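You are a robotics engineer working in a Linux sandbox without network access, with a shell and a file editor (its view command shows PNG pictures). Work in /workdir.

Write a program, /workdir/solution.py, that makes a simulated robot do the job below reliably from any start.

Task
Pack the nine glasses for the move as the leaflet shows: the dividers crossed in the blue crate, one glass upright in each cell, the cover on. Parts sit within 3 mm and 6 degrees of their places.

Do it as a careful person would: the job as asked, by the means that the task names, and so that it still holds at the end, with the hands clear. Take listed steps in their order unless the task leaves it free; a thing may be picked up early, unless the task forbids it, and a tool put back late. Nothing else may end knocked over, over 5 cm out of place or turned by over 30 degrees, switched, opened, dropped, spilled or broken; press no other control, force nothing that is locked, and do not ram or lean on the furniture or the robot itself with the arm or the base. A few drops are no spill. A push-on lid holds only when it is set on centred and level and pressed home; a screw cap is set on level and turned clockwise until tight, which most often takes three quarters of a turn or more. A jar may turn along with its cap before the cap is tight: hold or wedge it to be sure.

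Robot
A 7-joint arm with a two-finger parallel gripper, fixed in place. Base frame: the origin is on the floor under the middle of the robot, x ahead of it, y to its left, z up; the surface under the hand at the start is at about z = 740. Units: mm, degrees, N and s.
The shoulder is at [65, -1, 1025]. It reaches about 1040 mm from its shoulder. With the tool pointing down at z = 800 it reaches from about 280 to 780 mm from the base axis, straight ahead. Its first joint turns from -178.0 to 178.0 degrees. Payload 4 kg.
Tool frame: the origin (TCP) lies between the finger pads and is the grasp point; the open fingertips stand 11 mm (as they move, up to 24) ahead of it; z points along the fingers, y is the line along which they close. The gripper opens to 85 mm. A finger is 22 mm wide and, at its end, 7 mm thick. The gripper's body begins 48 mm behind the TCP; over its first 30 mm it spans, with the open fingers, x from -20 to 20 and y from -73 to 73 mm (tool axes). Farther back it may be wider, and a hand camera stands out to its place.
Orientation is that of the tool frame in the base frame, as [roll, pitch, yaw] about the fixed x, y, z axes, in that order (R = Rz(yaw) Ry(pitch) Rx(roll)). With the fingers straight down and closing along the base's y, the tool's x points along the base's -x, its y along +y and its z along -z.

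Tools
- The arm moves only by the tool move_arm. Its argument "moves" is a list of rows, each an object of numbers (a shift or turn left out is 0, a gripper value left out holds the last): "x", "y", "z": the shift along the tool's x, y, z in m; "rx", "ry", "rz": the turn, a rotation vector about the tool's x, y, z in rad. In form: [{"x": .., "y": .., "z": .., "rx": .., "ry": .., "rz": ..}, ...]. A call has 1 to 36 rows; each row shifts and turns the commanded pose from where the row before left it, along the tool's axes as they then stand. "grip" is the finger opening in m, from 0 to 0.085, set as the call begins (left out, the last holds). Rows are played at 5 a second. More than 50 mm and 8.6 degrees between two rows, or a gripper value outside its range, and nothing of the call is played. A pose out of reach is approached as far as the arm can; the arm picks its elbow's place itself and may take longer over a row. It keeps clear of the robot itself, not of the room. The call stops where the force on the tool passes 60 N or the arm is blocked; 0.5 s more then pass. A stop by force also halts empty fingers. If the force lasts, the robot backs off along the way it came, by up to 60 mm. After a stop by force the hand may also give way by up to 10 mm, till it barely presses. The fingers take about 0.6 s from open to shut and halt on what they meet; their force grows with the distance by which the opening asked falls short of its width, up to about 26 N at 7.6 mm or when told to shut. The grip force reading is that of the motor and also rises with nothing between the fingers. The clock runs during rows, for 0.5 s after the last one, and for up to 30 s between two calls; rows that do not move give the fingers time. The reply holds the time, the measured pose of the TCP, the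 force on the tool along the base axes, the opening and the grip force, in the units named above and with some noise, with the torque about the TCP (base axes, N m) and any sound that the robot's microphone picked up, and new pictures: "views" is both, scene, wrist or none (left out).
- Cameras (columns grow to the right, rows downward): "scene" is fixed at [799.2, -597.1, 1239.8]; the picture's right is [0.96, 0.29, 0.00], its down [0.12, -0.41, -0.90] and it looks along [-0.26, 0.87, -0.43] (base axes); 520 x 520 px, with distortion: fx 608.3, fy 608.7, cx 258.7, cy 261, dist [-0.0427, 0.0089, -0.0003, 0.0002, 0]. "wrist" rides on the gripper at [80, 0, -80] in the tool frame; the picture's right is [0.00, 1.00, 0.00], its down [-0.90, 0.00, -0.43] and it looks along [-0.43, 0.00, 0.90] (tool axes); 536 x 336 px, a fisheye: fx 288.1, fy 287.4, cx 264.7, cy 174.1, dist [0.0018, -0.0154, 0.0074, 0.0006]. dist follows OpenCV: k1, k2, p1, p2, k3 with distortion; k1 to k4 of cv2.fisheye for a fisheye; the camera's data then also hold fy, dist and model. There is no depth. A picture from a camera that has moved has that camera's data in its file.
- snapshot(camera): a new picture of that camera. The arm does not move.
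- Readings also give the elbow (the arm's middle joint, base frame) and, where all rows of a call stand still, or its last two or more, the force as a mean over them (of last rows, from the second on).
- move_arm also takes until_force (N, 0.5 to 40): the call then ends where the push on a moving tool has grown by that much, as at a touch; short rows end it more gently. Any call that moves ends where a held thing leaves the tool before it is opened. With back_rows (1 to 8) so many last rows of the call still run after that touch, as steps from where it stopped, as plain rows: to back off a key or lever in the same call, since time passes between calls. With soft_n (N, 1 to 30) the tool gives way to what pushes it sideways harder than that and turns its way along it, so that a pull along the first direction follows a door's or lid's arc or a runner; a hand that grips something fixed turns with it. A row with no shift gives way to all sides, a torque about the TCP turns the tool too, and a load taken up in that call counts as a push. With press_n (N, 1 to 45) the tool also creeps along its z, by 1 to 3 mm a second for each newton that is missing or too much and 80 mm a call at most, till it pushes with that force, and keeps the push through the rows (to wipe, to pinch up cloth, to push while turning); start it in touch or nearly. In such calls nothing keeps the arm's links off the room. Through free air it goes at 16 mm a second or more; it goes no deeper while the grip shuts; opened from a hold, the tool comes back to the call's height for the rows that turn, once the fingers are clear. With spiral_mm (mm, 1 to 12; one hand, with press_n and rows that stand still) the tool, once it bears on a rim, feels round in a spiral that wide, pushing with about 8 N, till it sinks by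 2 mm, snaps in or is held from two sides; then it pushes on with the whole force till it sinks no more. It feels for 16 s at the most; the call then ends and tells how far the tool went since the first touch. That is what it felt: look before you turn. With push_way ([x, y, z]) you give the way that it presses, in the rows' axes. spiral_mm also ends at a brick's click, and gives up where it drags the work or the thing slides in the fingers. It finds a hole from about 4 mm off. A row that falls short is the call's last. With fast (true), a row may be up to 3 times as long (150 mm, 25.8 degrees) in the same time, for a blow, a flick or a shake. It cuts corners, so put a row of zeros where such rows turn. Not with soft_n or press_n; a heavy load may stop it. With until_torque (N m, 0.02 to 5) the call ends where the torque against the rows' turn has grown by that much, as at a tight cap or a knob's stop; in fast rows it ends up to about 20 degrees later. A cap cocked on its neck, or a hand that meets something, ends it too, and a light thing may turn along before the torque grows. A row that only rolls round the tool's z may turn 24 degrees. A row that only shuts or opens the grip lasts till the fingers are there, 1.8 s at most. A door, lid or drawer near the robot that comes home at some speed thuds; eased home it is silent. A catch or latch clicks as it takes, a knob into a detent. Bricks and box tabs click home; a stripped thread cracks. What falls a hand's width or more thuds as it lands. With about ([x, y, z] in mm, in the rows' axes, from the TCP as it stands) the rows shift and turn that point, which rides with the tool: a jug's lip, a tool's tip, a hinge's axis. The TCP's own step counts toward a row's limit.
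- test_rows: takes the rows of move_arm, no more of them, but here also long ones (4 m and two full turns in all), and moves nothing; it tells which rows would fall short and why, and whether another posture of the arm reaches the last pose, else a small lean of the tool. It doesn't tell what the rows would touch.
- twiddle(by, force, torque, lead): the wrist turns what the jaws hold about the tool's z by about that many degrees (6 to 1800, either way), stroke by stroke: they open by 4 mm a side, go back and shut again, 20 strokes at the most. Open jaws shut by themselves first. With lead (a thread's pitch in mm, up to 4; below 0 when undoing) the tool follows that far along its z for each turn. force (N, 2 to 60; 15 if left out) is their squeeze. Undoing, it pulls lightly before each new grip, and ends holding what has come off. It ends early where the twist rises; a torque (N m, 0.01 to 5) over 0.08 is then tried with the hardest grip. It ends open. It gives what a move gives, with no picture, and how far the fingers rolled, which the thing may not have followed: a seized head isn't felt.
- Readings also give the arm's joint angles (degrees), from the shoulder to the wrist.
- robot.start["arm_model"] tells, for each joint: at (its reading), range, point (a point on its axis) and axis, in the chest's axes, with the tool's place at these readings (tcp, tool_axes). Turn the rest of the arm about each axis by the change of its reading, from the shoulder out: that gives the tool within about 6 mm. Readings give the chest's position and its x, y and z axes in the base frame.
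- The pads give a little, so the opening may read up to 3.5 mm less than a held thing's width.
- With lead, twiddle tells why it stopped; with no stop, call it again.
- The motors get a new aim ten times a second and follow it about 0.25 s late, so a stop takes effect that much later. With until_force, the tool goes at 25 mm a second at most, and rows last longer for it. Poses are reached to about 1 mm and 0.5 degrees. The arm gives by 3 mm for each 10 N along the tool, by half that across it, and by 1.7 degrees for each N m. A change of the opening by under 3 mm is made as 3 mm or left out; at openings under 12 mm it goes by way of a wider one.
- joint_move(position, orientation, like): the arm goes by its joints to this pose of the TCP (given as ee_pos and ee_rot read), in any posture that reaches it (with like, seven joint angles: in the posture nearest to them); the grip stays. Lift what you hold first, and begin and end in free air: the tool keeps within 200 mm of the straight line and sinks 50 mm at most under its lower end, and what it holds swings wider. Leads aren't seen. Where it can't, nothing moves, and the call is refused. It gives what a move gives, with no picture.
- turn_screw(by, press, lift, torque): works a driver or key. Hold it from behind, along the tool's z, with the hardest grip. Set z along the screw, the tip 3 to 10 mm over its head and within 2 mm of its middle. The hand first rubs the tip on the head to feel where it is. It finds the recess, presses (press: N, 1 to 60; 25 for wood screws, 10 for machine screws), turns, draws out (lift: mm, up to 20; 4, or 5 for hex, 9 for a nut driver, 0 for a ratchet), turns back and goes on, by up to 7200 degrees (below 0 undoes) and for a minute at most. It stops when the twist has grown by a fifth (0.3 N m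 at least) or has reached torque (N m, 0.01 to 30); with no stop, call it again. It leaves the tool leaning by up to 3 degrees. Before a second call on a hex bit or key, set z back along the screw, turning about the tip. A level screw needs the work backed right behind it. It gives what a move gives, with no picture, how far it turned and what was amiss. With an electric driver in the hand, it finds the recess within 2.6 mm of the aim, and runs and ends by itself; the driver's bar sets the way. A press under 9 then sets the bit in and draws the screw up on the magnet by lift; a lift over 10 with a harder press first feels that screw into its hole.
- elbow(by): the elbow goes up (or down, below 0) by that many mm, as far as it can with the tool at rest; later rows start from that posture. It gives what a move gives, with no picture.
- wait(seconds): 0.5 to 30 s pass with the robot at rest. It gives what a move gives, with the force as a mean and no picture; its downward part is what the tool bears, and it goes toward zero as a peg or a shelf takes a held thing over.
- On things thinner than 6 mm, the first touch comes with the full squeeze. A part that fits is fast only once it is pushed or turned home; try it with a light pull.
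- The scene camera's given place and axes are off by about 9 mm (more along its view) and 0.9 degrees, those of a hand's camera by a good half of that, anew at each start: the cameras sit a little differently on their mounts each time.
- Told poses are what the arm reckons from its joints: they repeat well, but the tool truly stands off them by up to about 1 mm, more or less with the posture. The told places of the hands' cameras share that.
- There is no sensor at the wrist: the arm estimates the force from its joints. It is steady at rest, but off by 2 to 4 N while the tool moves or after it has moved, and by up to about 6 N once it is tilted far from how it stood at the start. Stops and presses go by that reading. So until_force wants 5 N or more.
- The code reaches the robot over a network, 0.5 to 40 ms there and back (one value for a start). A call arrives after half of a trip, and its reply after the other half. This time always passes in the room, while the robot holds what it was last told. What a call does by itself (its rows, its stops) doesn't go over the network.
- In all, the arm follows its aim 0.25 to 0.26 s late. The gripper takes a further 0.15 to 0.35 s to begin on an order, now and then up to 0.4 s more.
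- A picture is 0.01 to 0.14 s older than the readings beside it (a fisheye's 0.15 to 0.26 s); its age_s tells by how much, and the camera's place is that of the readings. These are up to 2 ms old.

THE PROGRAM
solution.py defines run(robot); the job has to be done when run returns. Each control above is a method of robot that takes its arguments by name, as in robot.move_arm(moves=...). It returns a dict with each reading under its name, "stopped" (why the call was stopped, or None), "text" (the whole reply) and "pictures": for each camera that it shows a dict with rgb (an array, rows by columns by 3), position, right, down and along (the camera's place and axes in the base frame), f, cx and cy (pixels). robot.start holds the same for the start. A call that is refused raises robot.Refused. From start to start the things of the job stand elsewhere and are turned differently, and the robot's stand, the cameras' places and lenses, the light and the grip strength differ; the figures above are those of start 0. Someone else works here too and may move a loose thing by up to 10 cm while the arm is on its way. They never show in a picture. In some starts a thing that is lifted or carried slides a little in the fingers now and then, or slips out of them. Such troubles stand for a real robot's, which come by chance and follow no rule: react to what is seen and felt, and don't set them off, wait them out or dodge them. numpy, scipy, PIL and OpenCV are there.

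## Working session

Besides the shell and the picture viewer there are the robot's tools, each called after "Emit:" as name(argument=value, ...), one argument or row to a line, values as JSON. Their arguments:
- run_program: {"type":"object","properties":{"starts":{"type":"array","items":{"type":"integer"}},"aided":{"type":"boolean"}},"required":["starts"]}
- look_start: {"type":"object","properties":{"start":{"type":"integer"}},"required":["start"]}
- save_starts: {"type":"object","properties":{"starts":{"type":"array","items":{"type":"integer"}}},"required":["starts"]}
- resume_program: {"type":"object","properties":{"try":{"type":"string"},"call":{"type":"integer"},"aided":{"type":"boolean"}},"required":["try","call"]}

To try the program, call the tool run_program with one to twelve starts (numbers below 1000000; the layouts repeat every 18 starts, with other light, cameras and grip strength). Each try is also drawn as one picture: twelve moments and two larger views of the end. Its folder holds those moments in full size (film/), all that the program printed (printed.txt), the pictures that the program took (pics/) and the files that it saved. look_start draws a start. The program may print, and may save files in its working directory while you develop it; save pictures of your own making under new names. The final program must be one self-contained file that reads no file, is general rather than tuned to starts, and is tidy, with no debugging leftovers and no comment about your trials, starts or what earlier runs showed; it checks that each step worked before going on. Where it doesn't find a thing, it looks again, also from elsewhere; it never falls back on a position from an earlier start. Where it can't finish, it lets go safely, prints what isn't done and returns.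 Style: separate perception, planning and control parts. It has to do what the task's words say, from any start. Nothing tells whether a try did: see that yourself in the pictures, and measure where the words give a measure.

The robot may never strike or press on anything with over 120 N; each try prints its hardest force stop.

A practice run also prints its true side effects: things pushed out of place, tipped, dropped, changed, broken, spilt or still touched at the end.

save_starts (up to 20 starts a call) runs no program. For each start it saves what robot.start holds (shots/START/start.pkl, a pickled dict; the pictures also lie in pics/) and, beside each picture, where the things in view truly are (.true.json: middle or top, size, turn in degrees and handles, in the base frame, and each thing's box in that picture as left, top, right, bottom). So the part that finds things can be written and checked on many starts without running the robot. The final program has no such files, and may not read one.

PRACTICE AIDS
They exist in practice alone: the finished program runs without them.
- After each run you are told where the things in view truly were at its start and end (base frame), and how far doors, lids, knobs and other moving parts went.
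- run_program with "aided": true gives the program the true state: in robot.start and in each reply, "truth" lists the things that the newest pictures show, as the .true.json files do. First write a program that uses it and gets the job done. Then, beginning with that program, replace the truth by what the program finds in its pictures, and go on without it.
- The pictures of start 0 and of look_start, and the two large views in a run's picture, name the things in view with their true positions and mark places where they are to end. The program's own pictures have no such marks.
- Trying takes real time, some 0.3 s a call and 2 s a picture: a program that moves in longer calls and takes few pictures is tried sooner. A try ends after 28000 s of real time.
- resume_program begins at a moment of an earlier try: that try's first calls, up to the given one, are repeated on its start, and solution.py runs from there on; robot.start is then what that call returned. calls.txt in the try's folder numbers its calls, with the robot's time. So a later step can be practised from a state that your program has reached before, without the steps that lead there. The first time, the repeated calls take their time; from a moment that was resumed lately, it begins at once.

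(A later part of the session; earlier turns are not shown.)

View /workdir/v/s1.png

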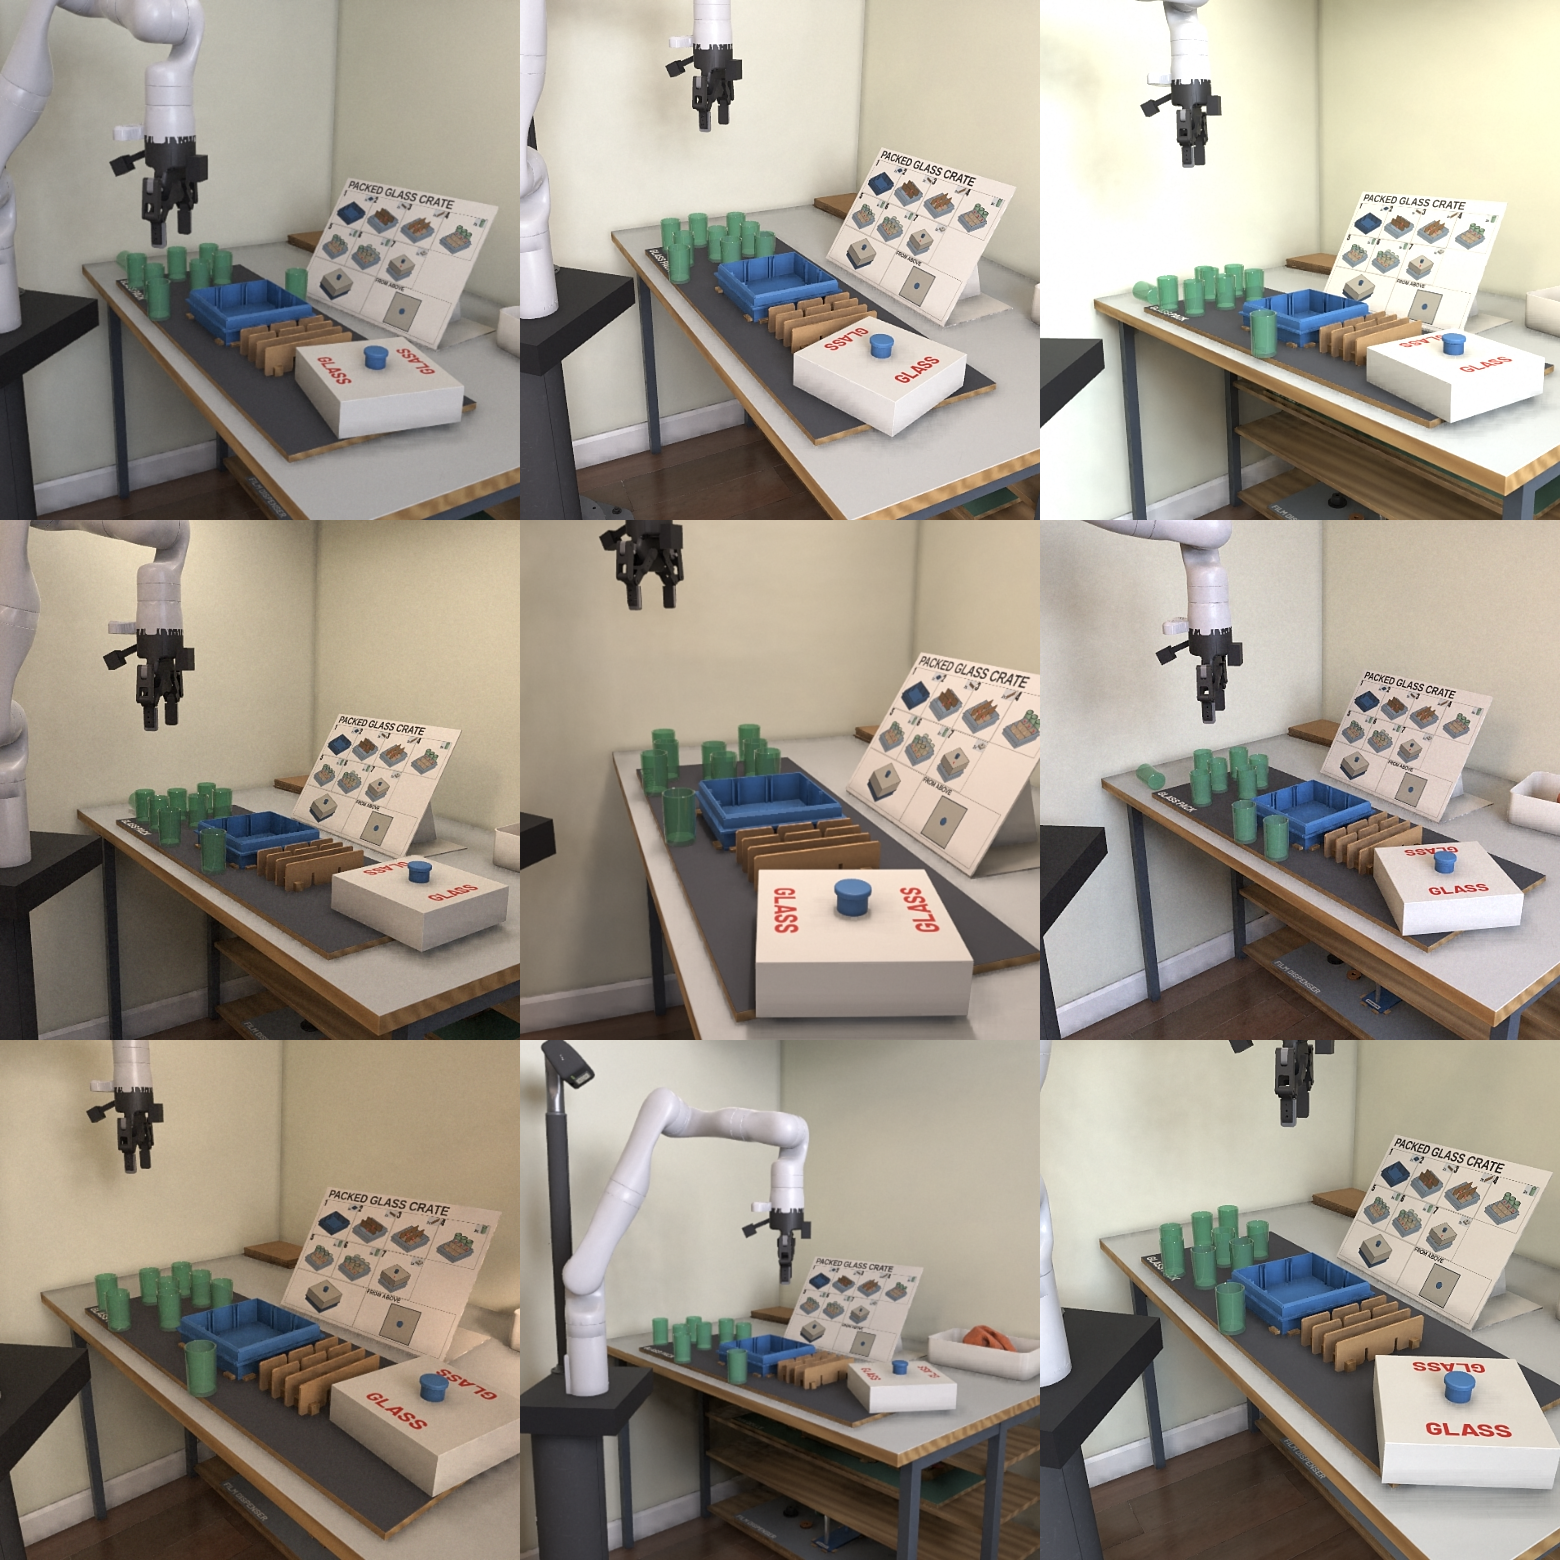

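```bash
cd /workdir; mkdir -p dev; cat > dev/base0.py <<'EOF'
import numpy as np, pickle, time
from scipy.spatial.transform import Rotation as Rot

def down(yaw, tilt=0.0):
    "tool pointing down, tool x along heading yaw; tilt about tool y"
    c, s = np.cos(np.radians(yaw)), np.sin(np.radians(yaw))
    R = np.array([[c, s, 0], [s, -c, 0], [0, 0, -1.0]])
    return R @ Rot.from_rotvec([0, np.radians(tilt), 0]).as_matrix()

class Arm:
    def __init__(s, robot):
        s.r = robot; s.take(robot.start); s.cp, s.cR = s.p.copy(), s.R.copy(); s.log = []
    def take(s, rep):
        s.rep = rep; s.p = np.array(rep['ee_pos'], float)
        s.R = Rot.from_euler('xyz', rep['ee_rot'], degrees=True).as_matrix()
    def rows(s, p, R, step=40., turn=8.):
        dp = np.asarray(p, float) - s.cp; rv = Rot.from_matrix(s.cR.T @ R).as_rotvec()
        n = max(1, int(np.ceil(max(np.linalg.norm(dp) / step, np.degrees(np.linalg.norm(rv)) / turn))))
        out = []; Rk = s.cR
        for k in range(n):
            d = Rk.T @ dp / n / 1000
            out.append(dict(zip(['x','y','z','rx','ry','rz'], map(float, [*d, *(rv / n)]))))
            Rk = Rk @ Rot.from_rotvec(rv / n).as_matrix()
        return out
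    def go(s, p, R, step=40., **kw):
        rows = s.rows(p, R, step)
        for i in range(0, len(rows), 36):
            s.take(s.r.move_arm(moves=rows[i:i+36], **kw))
        s.cp, s.cR = np.array(p, float), R
        e = np.degrees(Rot.from_matrix(R.T @ s.R).as_rotvec())
        print('go', np.round(p), 'err', np.round(s.p - p, 1), np.round(e, 2), s.rep['stopped'], s.rep['wrist_force'], s.rep['joint angles'], s.rep['time_s'])
    def snap(s, cam='wrist'):
        rep = s.r.snapshot(camera=cam)
        s.log.append(rep)
        return rep
    def save(s):
        pickle.dump(s.log, open('log.pkl', 'wb'))
EOF
cat dev/base0.py > solution.py; cat >> solution.py <<'EOF'

def run(robot):
    a = Arm(robot)
    C = np.array([509., 205., 0])
    def look(target, dist, yaw, tilt=0):
        R = down(yaw, tilt)
        along = R @ np.array([-0.43, 0, 0.903])
        cam = np.array(target) - dist * along
        a.go(cam - R @ np.array([80, 0, -80.]), R)
        a.r.wait(seconds=0.5)
        r = a.snap()
        print('   snap', r.get('ee_pos'), r['pictures']['wrist']['position'])
    look([509,205,780], 330, 180, 25)
    print(a.log[-1].keys()); print(a.log[-1]['text']); print(a.rep['text'])
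    look([509,205,780], 230, 225, 25)
    look([509,205,780], 230, 225, 0)
    look([509,205,780], 230, 135, 0)
    look([509,205,780], 200, 180, 0)
    look([643,71,790], 200, 135, 0)
    look([643,71,790], 200, 135, -15)
    look([643,71,790], 200, 225, 0)
    look([643,71,790], 200, 225, 25)
    look([718,-117,800], 260, 180, 0)
    look([310,361,800], 260, 225, 0)
    look([220,540,764], 260, 260, 0)
    look([122,491,764], 180, 220, 0)
    a.save()
EOF
```

```text
(no output)
```

Emit:
run_program(
  starts=[2],
  aided=true,
)

```text
start 2: the program ran to its end; ended at 40 s after 39 calls; force stops 0; side effects: none; picture: runs/003_start2/film.png
truly, at the start (base frame, mm): card divider middle [610.0, 104.0, 777.0], turned 45.0 degrees; card divider middle [632.0, 82.0, 777.0], turned 45.0 degrees; card divider middle [654.0, 60.0, 777.0], turned 45.0 degrees; card divider middle [676.0, 38.0, 777.0], turned 45.0 degrees; juice glass middle [191.0, 361.0, 791.0], turned -45.0 degrees; juice glass middle [243.0, 405.0, 791.0], turned -32.0 degrees; juice glass middle [254.0, 613.0, 764.0], turned -137.0 degrees; juice glass middle [248.0, 288.0, 791.0], turned 132.0 degrees; juice glass middle [310.0, 361.0, 791.0], turned -45.0 degrees; juice glass middle [369.0, 420.0, 791.0], turned -45.0 degrees; juice glass middle [217.0, 574.0, 764.0], turned 37.0 degrees; juice glass middle [122.0, 491.0, 764.0], turned 40.0 degrees; juice glass middle [428.0, 361.0, 791.0], turned -45.0 degrees; crate cover middle [718.0, -117.0, 794.0], turned -147.0 degrees; glass crate middle [509.0, 205.0, 779.0], turned -45.0 degrees; black work board middle [534.0, 180.0, 754.0], turned -45.0 degrees
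truly, at the end (base frame, mm): card divider middle [610.0, 104.0, 777.0], turned 45.0 degrees; card divider middle [632.0, 82.0, 777.0], turned 45.0 degrees; card divider middle [654.0, 60.0, 777.0], turned 45.0 degrees; card divider middle [676.0, 38.0, 777.0], turned 45.0 degrees; juice glass middle [191.0, 361.0, 791.0], turned -45.0 degrees; juice glass middle [243.0, 405.0, 791.0], turned -32.0 degrees; juice glass middle [254.0, 613.0, 764.0], turned -137.0 degrees; juice glass middle [248.0, 288.0, 791.0], turned 132.0 degrees; juice glass middle [310.0, 361.0, 791.0], turned -45.0 degrees; juice glass middle [369.0, 420.0, 791.0], turned -45.0 degrees; juice glass middle [217.0, 574.0, 764.0], turned 37.0 degrees; juice glass middle [122.0, 491.0, 764.0], turned 40.0 degrees; juice glass middle [428.0, 361.0, 791.0], turned -45.0 degrees; crate cover middle [718.0, -117.0, 794.0], turned -147.0 degrees
'stopped', 'text', 'taken', 'truth', 'pictures'])
taken
time_s: 1.6
ee_pos: [544.8, 205.1, 1004.1]
ee_rot: [179.9, -25.0, 179.8]
wrist_force: [1.6, -1.8, -0.5]
wrist_torque: [0.22, 0.3, -0.05]
opening: 85.0
grip_force: 0.0
joint angles: [7.8, 57.0, -41.1, 35.6, 19.7, 115.4, 145.8]
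elbow: [408.1, 41.1, 1257.0]
joints allow a turn about the tool's z of: [340.0, -30.0]
chest position: [0.1, -0.2, 1025.0]
chest axes: [[1.0, 0.0, 0.0], [0.0, 1.0, 0.0], [0.0, 0.0, 1.0]]
go [535. 231. 904.] err [ 0.5 -0.4  0.1] [ 0.06 -0.1   0.09] None [1.6, 0.1, -0.8] [13.7, 64.2, -52.7, 47.1, 44.1, 108.9, 175.2] 4.3
   snap None [ 510.4  206.2 1008.3]
go [496. 192. 908.] err [-0.1 -0.   0.4] [ 0.1 -0.2 -0.1] None [0.5, -1.7, -0.5] [-11.8, 46.5, -63.9, 91.4, 43.9, 70.3, 164.5] 6.6
   snap None [442.4 137.4 987.6]
go [496. 218. 908.] err [ 0.4  0.5 -0.2] [0.  0.  0.3] None [0.7, -0.9, -0.2] [2.1, 38.1, -40.5, 89.1, 26.8, 62.7, 85.7] 10.6
   snap None [442.4 273.3 987.2]
go [503. 205. 881.] err [-0.1 -0.3  0.3] [-0.2  0.  -0.2] None [0.1, -1.0, -0.9] [-4.7, 44.1, -50.6, 91.1, 37.1, 62.8, 124.7] 13.3
   snap None [426.6 205.2 960.9]
go [639.  75. 891.] err [-0.1 -0.3  0.4] [0.  0.1 0. ] None [-0.6, -0.3, -0.7] [-10.4, 50.3, -38.2, 67.7, 30.0, 71.6, 108.4] 16.1
   snap None [585.  130.1 970.9]
go [620.  94. 886.] err [-0.2 -0.4  0.6] [-0.03 -0.2  -0.1 ] None [0.1, -0.1, -1.6] [-1.2, 42.4, -31.0, 83.6, 41.0, 59.0, 91.3] 18.0
   snap None [553.7 160.9 942.8]
go [639.  67. 891.] err [-1.2 -0.9 -0.8] [-0.1 -0.1  0.6] None [-0.1, -1.1, -0.8] [-20.6, 81.3, -106.2, 68.0, 87.6, 108.2, 175.4] 24.7
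   snap None [583.2  12.5 969.2]
go [669.  97. 884.] err [-31.7 -31.2   6.1] [ -0.25 -25.1    0.67] None [-0.1, -1.0, -0.9] [-20.6, 81.3, -106.3, 68.1, 87.7, 108.2, 175.3] 26.4
   snap None [583.2  12.5 969.2]
go [ 686. -117.  955.] err [-46.3 -42.9 -59.3] [-17.74 -17.68   0.57] None [0.5, -1.5, -0.4] [-57.2, 86.2, -110.3, 78.1, 80.7, 87.4, 156.3] 29.3
   snap None [ 542.8 -179.5  944.6]
go [288. 339. 955.] err [-43.9 -41.9 -41.7] [  0.23 -25.     0.61] None [-0.3, -1.6, -1.8] [5.4, 49.6, -102.3, 136.6, 79.0, 73.2, 76.3] 34.2
   snap None [169.3 224.2 952.6]
go [214. 509. 919.] err [-35.8 -34.8  -9.5] [ 14.41 -20.33   0.76] None [0.6, -1.6, -1.3] [38.9, 55.7, -85.5, 110.9, 83.5, 80.4, 109.6] 36.9
   snap None [144.3 378.6 954.3]
go [124. 493. 847.] err [ -9.7  -7.4 -34.4] [ -2.2  -25.02   0.64] None [0.1, -1.8, 0.1] [59.2, 51.2, -56.7, 114.5, 87.2, 59.8, 52.7] 39.4
   snap None [ 36.5 417.5 852.4]
```

```bash
cd /workdir; ls runs/003_start2 runs/003_start2/pics; head -5 runs/003_start2/calls.txt; cat > dev/mont.py <<'EOF'
import cv2,sys,numpy as np
def mont(ims,cols,scale=1,out='v/m.png'):
    ims=[cv2.resize(i,None,fx=scale,fy=scale,interpolation=cv2.INTER_CUBIC if scale>1 else cv2.INTER_AREA) for i in ims]
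    h=max(i.shape[0] for i in ims); w=max(i.shape[1] for i in ims)
    rows=(len(ims)+cols-1)//cols
    M=np.zeros((rows*h,cols*w,3),np.uint8)
    for k,i in enumerate(ims):
        M[k//cols*h:k//cols*h+i.shape[0],k%cols*w:k%cols*w+i.shape[1]]=i
    cv2.imwrite('/workdir/'+out,M)
if __name__=='__main__':
    mont([cv2.imread(f) for f in sys.argv[3:]],int(sys.argv[1]),float(sys.argv[2]))
EOF
python dev/mont.py 3 1 $(ls runs/003_start2/pics/*wrist.png | tail -n +2 | head -12)
```

```text
runs/003_start2:
calls.txt
film
film.png
log.pkl
pics
printed.txt
solution.py

runs/003_start2/pics:
000_scene.json
000_scene.png
000_wrist.json
000_wrist.png
003_wrist.json
003_wrist.png
007_wrist.json
007_wrist.png
010_wrist.json
010_wrist.png
014_wrist.json
014_wrist.png
017_wrist.json
017_wrist.png
021_wrist.json
021_wrist.png
024_wrist.json
024_wrist.png
028_wrist.json
028_wrist.png
031_wrist.json
031_wrist.png
035_wrist.json
035_wrist.png
038_wrist.json
038_wrist.png
042_wrist.json
042_wrist.png
045_wrist.json
045_wrist.png
1 1.6 s move_arm
2 2.5 s wait
3 2.5 s snapshot
4 4.3 s move_arm
5 5.3 s wait
```

View /workdir/v/m.png

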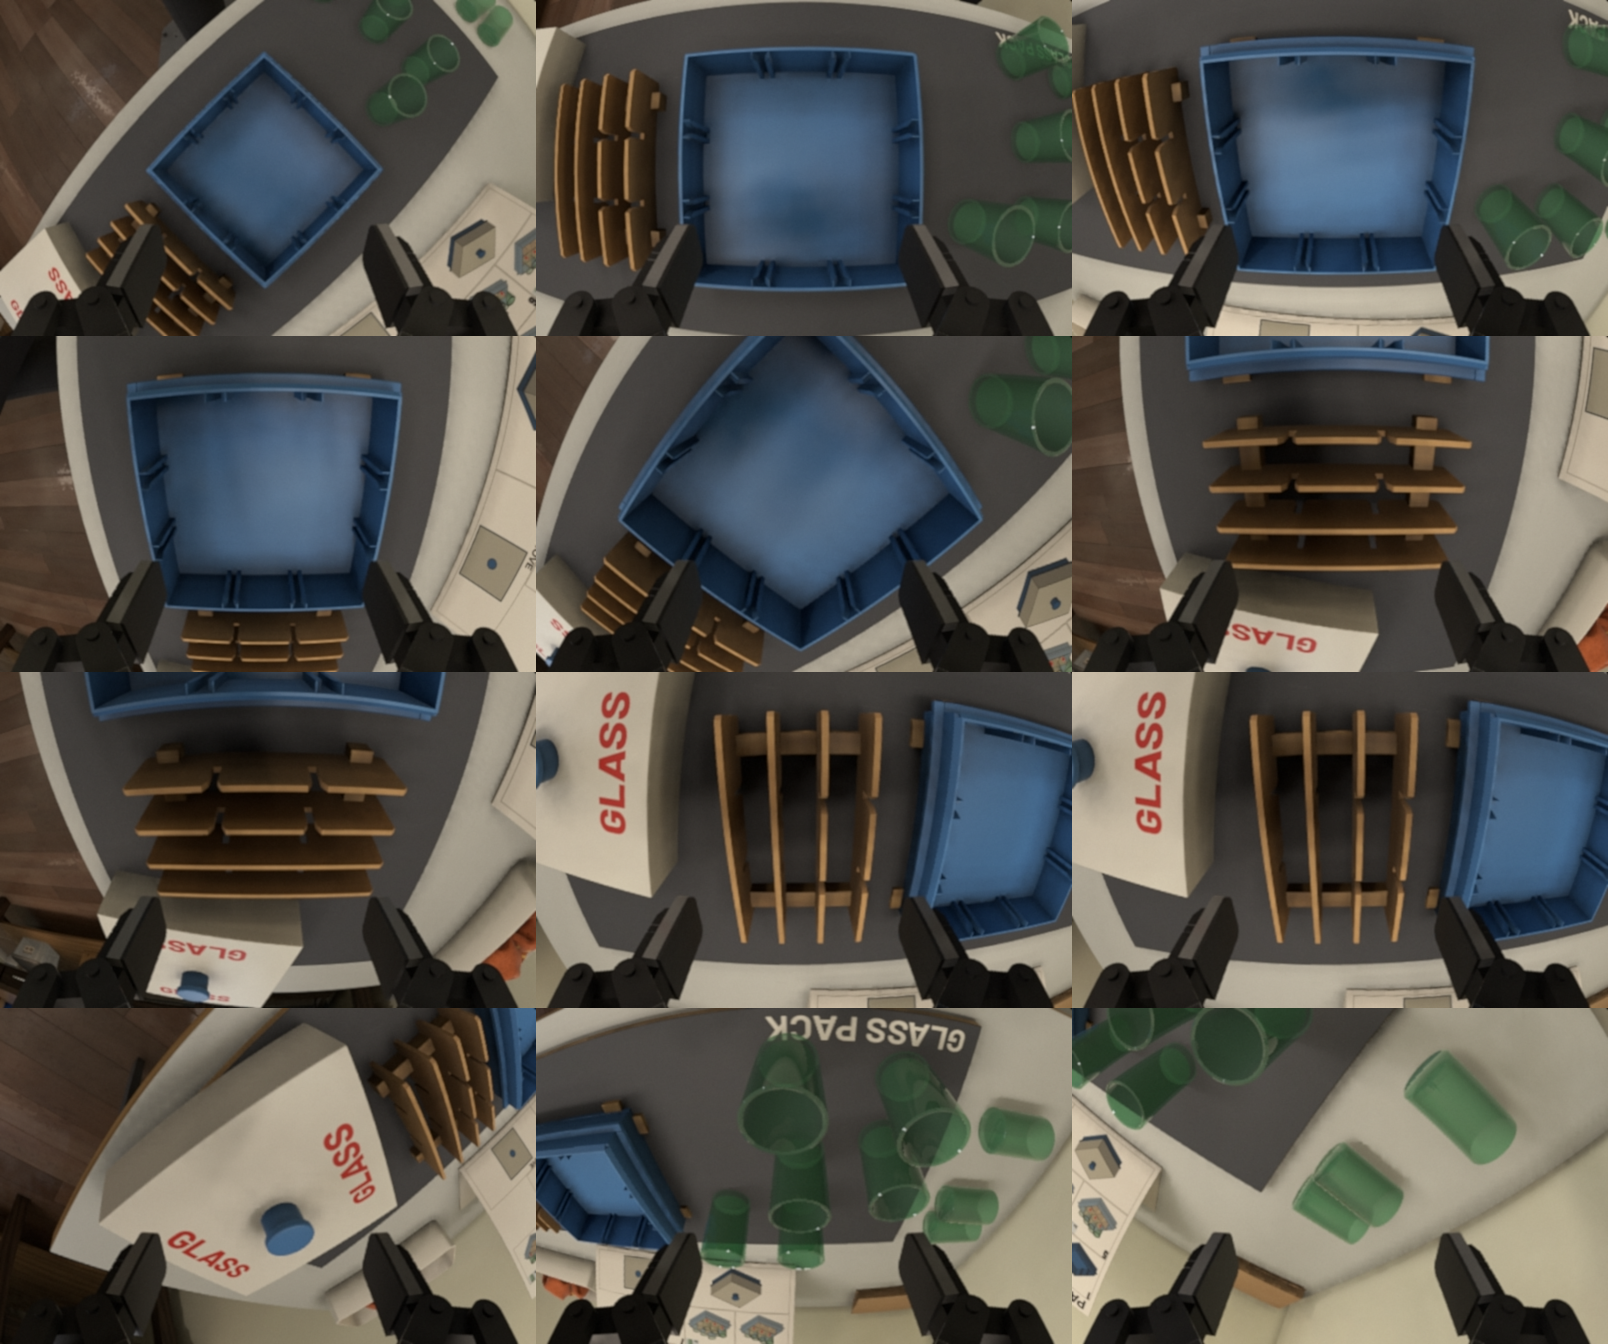

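```bash
cd /workdir; python -c "
import cv2,sys
sys.path.insert(0,'dev')
from mont import mont
r=lambda n:cv2.imread(f'runs/003_start2/pics/{n:03d}_wrist.png')
g=lambda i:cv2.LUT(i,((__import__('numpy').arange(256)/255)**0.6*255).astype('uint8'))
mont([g(r(7)[30:300,130:400]),g(r(17)[0:270,0:270]),g(r(24)[50:250,100:370]),g(r(28)[20:290,170:440])],2,2.8)
"
```

```text
(no output)
```

View /workdir/v/m.png

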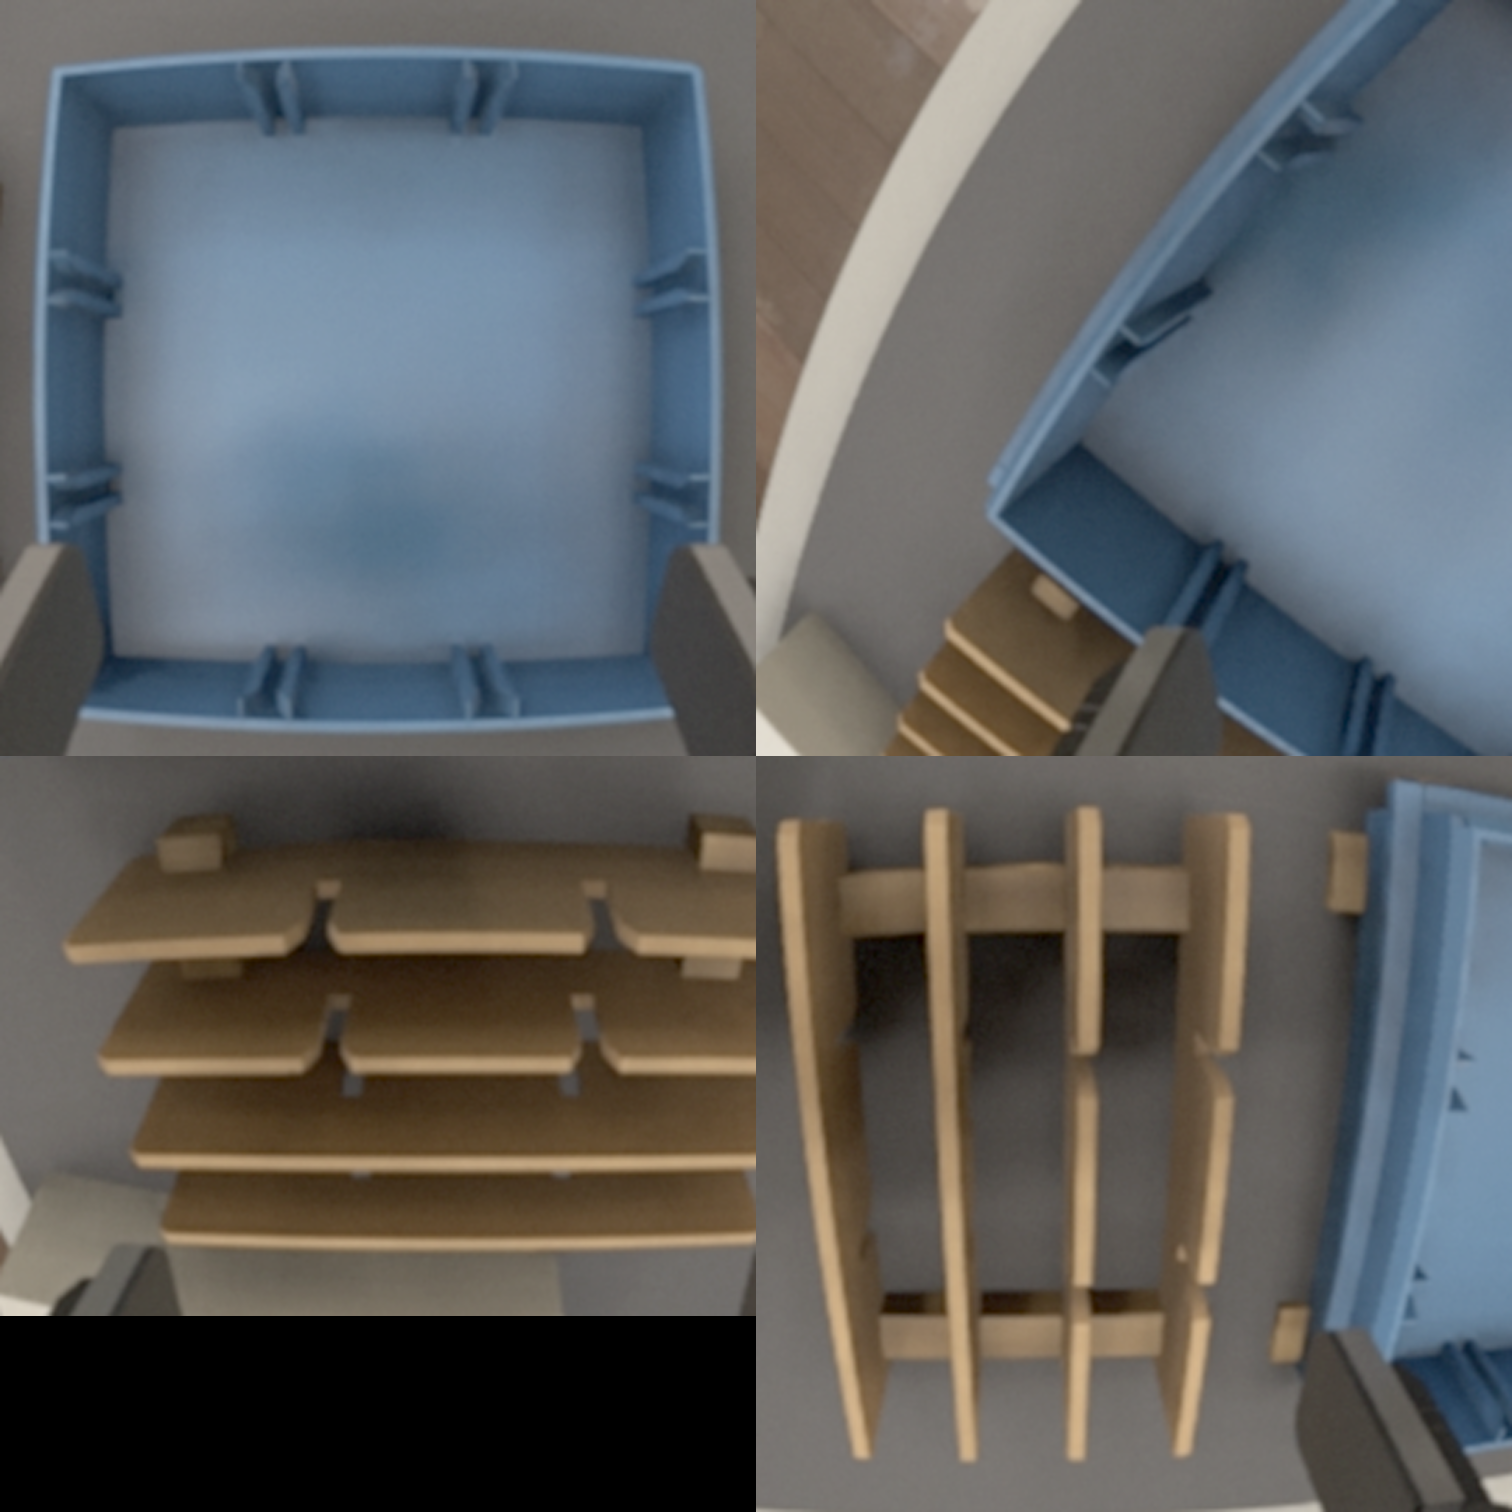

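```bash
cd /workdir; python - <<'EOF'
s=open('dev/base0.py').read()
s=s.replace("rv = Rot.from_matrix(s.cR.T @ R).as_rotvec()\n        n =","rv = Rot.from_matrix(s.cR.T @ R).as_rotvec()\n        n =")
s=s.replace("        print('go',","        if np.linalg.norm(s.p - p) > 4 or np.abs(e).max() > 2: s.cp, s.cR = s.p.copy(), s.R.copy(); print('SHORT', s.rep['text'][:300])\n        if 0: print('go',")
s=s.replace("        s.log.append(rep)","        rep['arm'] = {k: v for k, v in s.rep.items() if k != 'pictures'}; s.log.append(rep)")
open('dev/base0.py','w').write(s)
EOF
cat dev/base0.py > solution.py; cat >> solution.py <<'EOF'

def run(robot):
    a = Arm(robot)
    def look(target, dist, yaw, tilt=0, **kw):
        R = down(yaw, tilt)
        along = R @ np.array([-0.43, 0, 0.903])
        cam = np.array(target) - dist * along
        a.go(cam - R @ np.array([80, 0, -80.]), R, **kw)
        a.take(a.r.wait(seconds=0.5))
        r = a.snap()
        print(len(a.log)-1, np.round(a.p), yaw, tilt, a.rep['joint angles'], a.rep['opening'])
    C=[509,205,790]
    look(C, 240, 180, 15)
    look(C, 240, 135, 15)
    look(C, 240, 90, 0)
    look(C, 240, 45, 15)
    look(C, 240, 0, 0)
    look(C, 240, -45, 15)
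    look(C, 240, -90, 0)
    look(C, 240, -135, 15)
    # crate outside, close
    look([509-65,205-65,790], 150, -135, -20)
    look([509+65,205+65,790], 130, -135, 0)
    # leaflet
    a.go([600,300,1000], down(-135,-15)); a.go([620,315,950], down(-135,-40)); a.take(a.r.wait(seconds=0.5)); a.snap()
    a.go([509,205,1000], down(-45,0))
    look([643,71,790], 200, -45, 0)
    look([643,71,790], 200, 45, 0)
    look([718,-117,820], 250, 90, 10)
    look([718,-117,820], 250, 135, -10)
    look([718,-117,820], 170, 135, -30)
    a.go([450,0,1000], down(135,0))
    a.snap('scene')
    a.go([450,0,1000], down(45,0), grip=0.05)
    a.snap('scene')
    a.go([400,200,1000], down(90,0), grip=0.085)
    look([280,400,790], 330, 135, 20)
    look([220,560,764], 280, 135, 20)
    look([220,560,764], 250, 45, 0)
    look([220,560,764], 250, -45, 0)
    a.save()
EOF
```

```text
(no output)
```

Emit:
run_program(
  starts=[2],
)

```text
start 2: the program ran to its end; ended at 72 s after 67 calls; force stops 0; side effects: none; picture: runs/004_start2/film.png
truly, at the start (base frame, mm): card divider middle [610.0, 104.0, 777.0], turned 45.0 degrees; card divider middle [632.0, 82.0, 777.0], turned 45.0 degrees; card divider middle [654.0, 60.0, 777.0], turned 45.0 degrees; card divider middle [676.0, 38.0, 777.0], turned 45.0 degrees; juice glass middle [191.0, 361.0, 791.0], turned -45.0 degrees; juice glass middle [243.0, 405.0, 791.0], turned -32.0 degrees; juice glass middle [254.0, 613.0, 764.0], turned -137.0 degrees; juice glass middle [248.0, 288.0, 791.0], turned 132.0 degrees; juice glass middle [310.0, 361.0, 791.0], turned -45.0 degrees; juice glass middle [369.0, 420.0, 791.0], turned -45.0 degrees; juice glass middle [217.0, 574.0, 764.0], turned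 37.0 degrees; juice glass middle [122.0, 491.0, 764.0], turned 40.0 degrees; juice glass middle [428.0, 361.0, 791.0], turned -45.0 degrees; crate cover middle [718.0, -117.0, 794.0], turned -147.0 degrees; glass crate middle [509.0, 205.0, 779.0], turned -45.0 degrees; black work board middle [534.0, 180.0, 754.0], turned -45.0 degrees
truly, at the end (base frame, mm): card divider middle [610.0, 104.0, 777.0], turned 45.0 degrees; card divider middle [632.0, 82.0, 777.0], turned 45.0 degrees; card divider middle [654.0, 60.0, 777.0], turned 45.0 degrees; card divider middle [676.0, 38.0, 777.0], turned 45.0 degrees; juice glass middle [191.0, 361.0, 791.0], turned -45.0 degrees; juice glass middle [243.0, 405.0, 791.0], turned -32.0 degrees; juice glass middle [254.0, 613.0, 764.0], turned -137.0 degrees; juice glass middle [248.0, 288.0, 791.0], turned 132.0 degrees; juice glass middle [310.0, 361.0, 791.0], turned -45.0 degrees; juice glass middle [369.0, 420.0, 791.0], turned -45.0 degrees; juice glass middle [217.0, 574.0, 764.0], turned 37.0 degrees; juice glass middle [122.0, 491.0, 764.0], turned 40.0 degrees; juice glass middle [428.0, 361.0, 791.0], turned -45.0 degrees; crate cover middle [739.0, -78.0, 794.0], turned -147.0 degrees
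0 [521. 205. 928.] 180 15 [1.5, 49.1, -42.1, 66.6, 21.9, 86.8, 140.4] 85.0
1 [519. 196. 928.] 135 15 [-4.4, 41.5, -35.6, 78.2, 9.1, 71.7, 106.8] 85.0
2 [509. 228. 927.] 90 0 [15.5, 33.8, -18.6, 84.6, 11.5, 63.5, 53.6] 85.0
3 [500. 196. 928.] 45 15 [10.8, 22.5, -12.0, 104.6, -2.2, 39.5, 25.4] 85.0
4 [532. 204. 927.] 0 0 [25.7, 33.3, 4.0, 83.1, -2.4, 63.3, -21.3] 85.0
5 [500. 214. 928.] -45 15 [49.6, 29.6, 22.1, 93.7, 4.5, 54.9, -78.2] 85.0
6 [510. 182. 926.] -90 0 [39.1, 31.3, 26.9, 90.0, -15.4, 62.4, -98.4] 85.0
7 [518. 214. 928.] -135 15 [46.1, 46.3, 38.5, 68.0, -19.1, 87.0, -145.6] 85.0
8 [441. 137. 847.] -135 -20 [33.8, 24.0, 29.4, 129.5, -63.6, 26.5, -85.7] 85.0
9 [591. 287. 828.] -135 0 [49.2, 57.2, 46.6, 68.8, -40.7, 70.0, -138.2] 85.0
11 [647.  66. 891.] -45 0 [18.5, 46.6, 25.2, 67.7, -19.4, 69.6, -38.7] 85.0
12 [647.  75. 891.] 45 0 [8.5, 45.5, 2.7, 66.7, -2.1, 67.7, 39.0] 85.0
13 [ 717. -116.  968.] 90 10 [-16.3, 61.1, -10.6, 21.3, -0.5, 99.9, 100.8] 85.0
14 [680. -80. 959.] 135 -10 [-9.3, 42.2, -10.9, 62.1, 15.2, 69.5, 131.8] 85.0
15 [695. -95. 887.] 135 -30 [2.4, 40.8, 1.6, 86.0, 35.1, 37.1, 108.0] 85.0
18 [ 293.  389. 1016.] 135 20 [21.6, 24.2, -34.7, 89.9, -7.0, 66.8, 83.9] 85.0
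19 [237. 546. 941.] 135 20 [44.7, 40.0, -30.7, 78.0, 0.7, 58.0, 66.7] 85.0
20 [241. 581. 911.] 45 0 [73.6, 46.9, 2.4, 60.0, -1.8, 73.2, -26.4] 85.0
21 [241. 542. 910.] -45 0 [84.0, 42.8, 24.6, 71.5, -17.7, 69.1, -104.1] 85.0
```

```bash
cd /workdir; python -c "
import cv2,sys,pickle,numpy as np
sys.path.insert(0,'dev')
from mont import mont
L=pickle.load(open('runs/004_start2/log.pkl','rb'))
r=lambda n:list(L[n]['pictures'].values())[0]['rgb'][...,::-1]
g=lambda i:cv2.LUT(np.ascontiguousarray(i),((np.arange(256)/255)**0.7*255).astype('uint8'))
mont([g(r(k)) for k in (8,9,10,13,14,15,19,20,21)]+[g(r(16)[60:396]),g(r(17)[60:396])],3,1)
"
```

```text
(no output)
```

View /workdir/v/m.png

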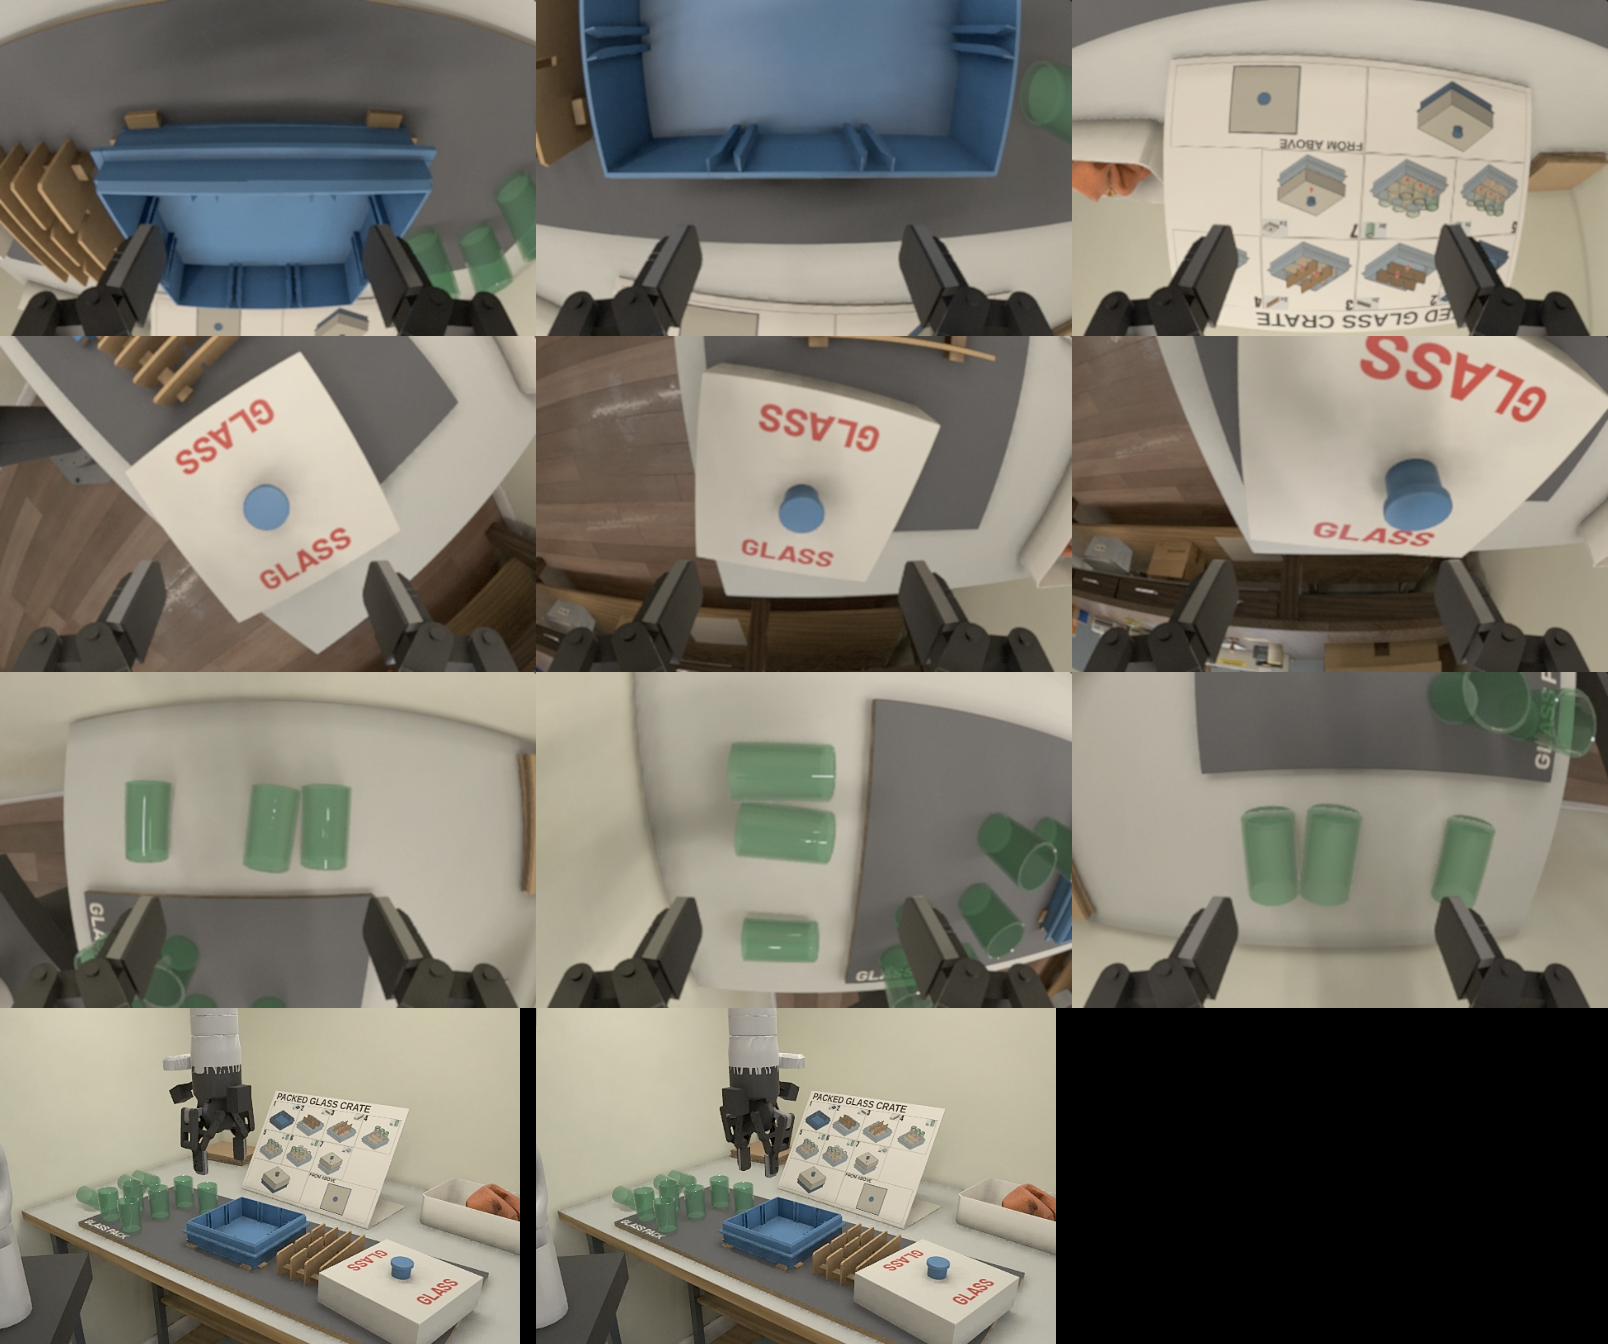

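```bash
cd /workdir; python -c "
import cv2,sys,pickle,numpy as np
sys.path.insert(0,'dev')
from mont import mont
L=pickle.load(open('runs/004_start2/log.pkl','rb'))
r=lambda n:list(L[n]['pictures'].values())[0]['rgb'][...,::-1]
g=lambda i,e=0.7:cv2.LUT(np.ascontiguousarray(i),((np.arange(256)/255)**e*255).astype('uint8'))
mont([g(r(19)[85:225,225:365],1),g(r(20)[60:200,175:315],1),g(r(21)[110:250,160:300],1),g(r(16)[90:230,140:280],.5),g(r(17)[90:230,150:290],.5),g(r(15)[95:235,275:415])],3,3.4)
"
```

```text
(no output)
```

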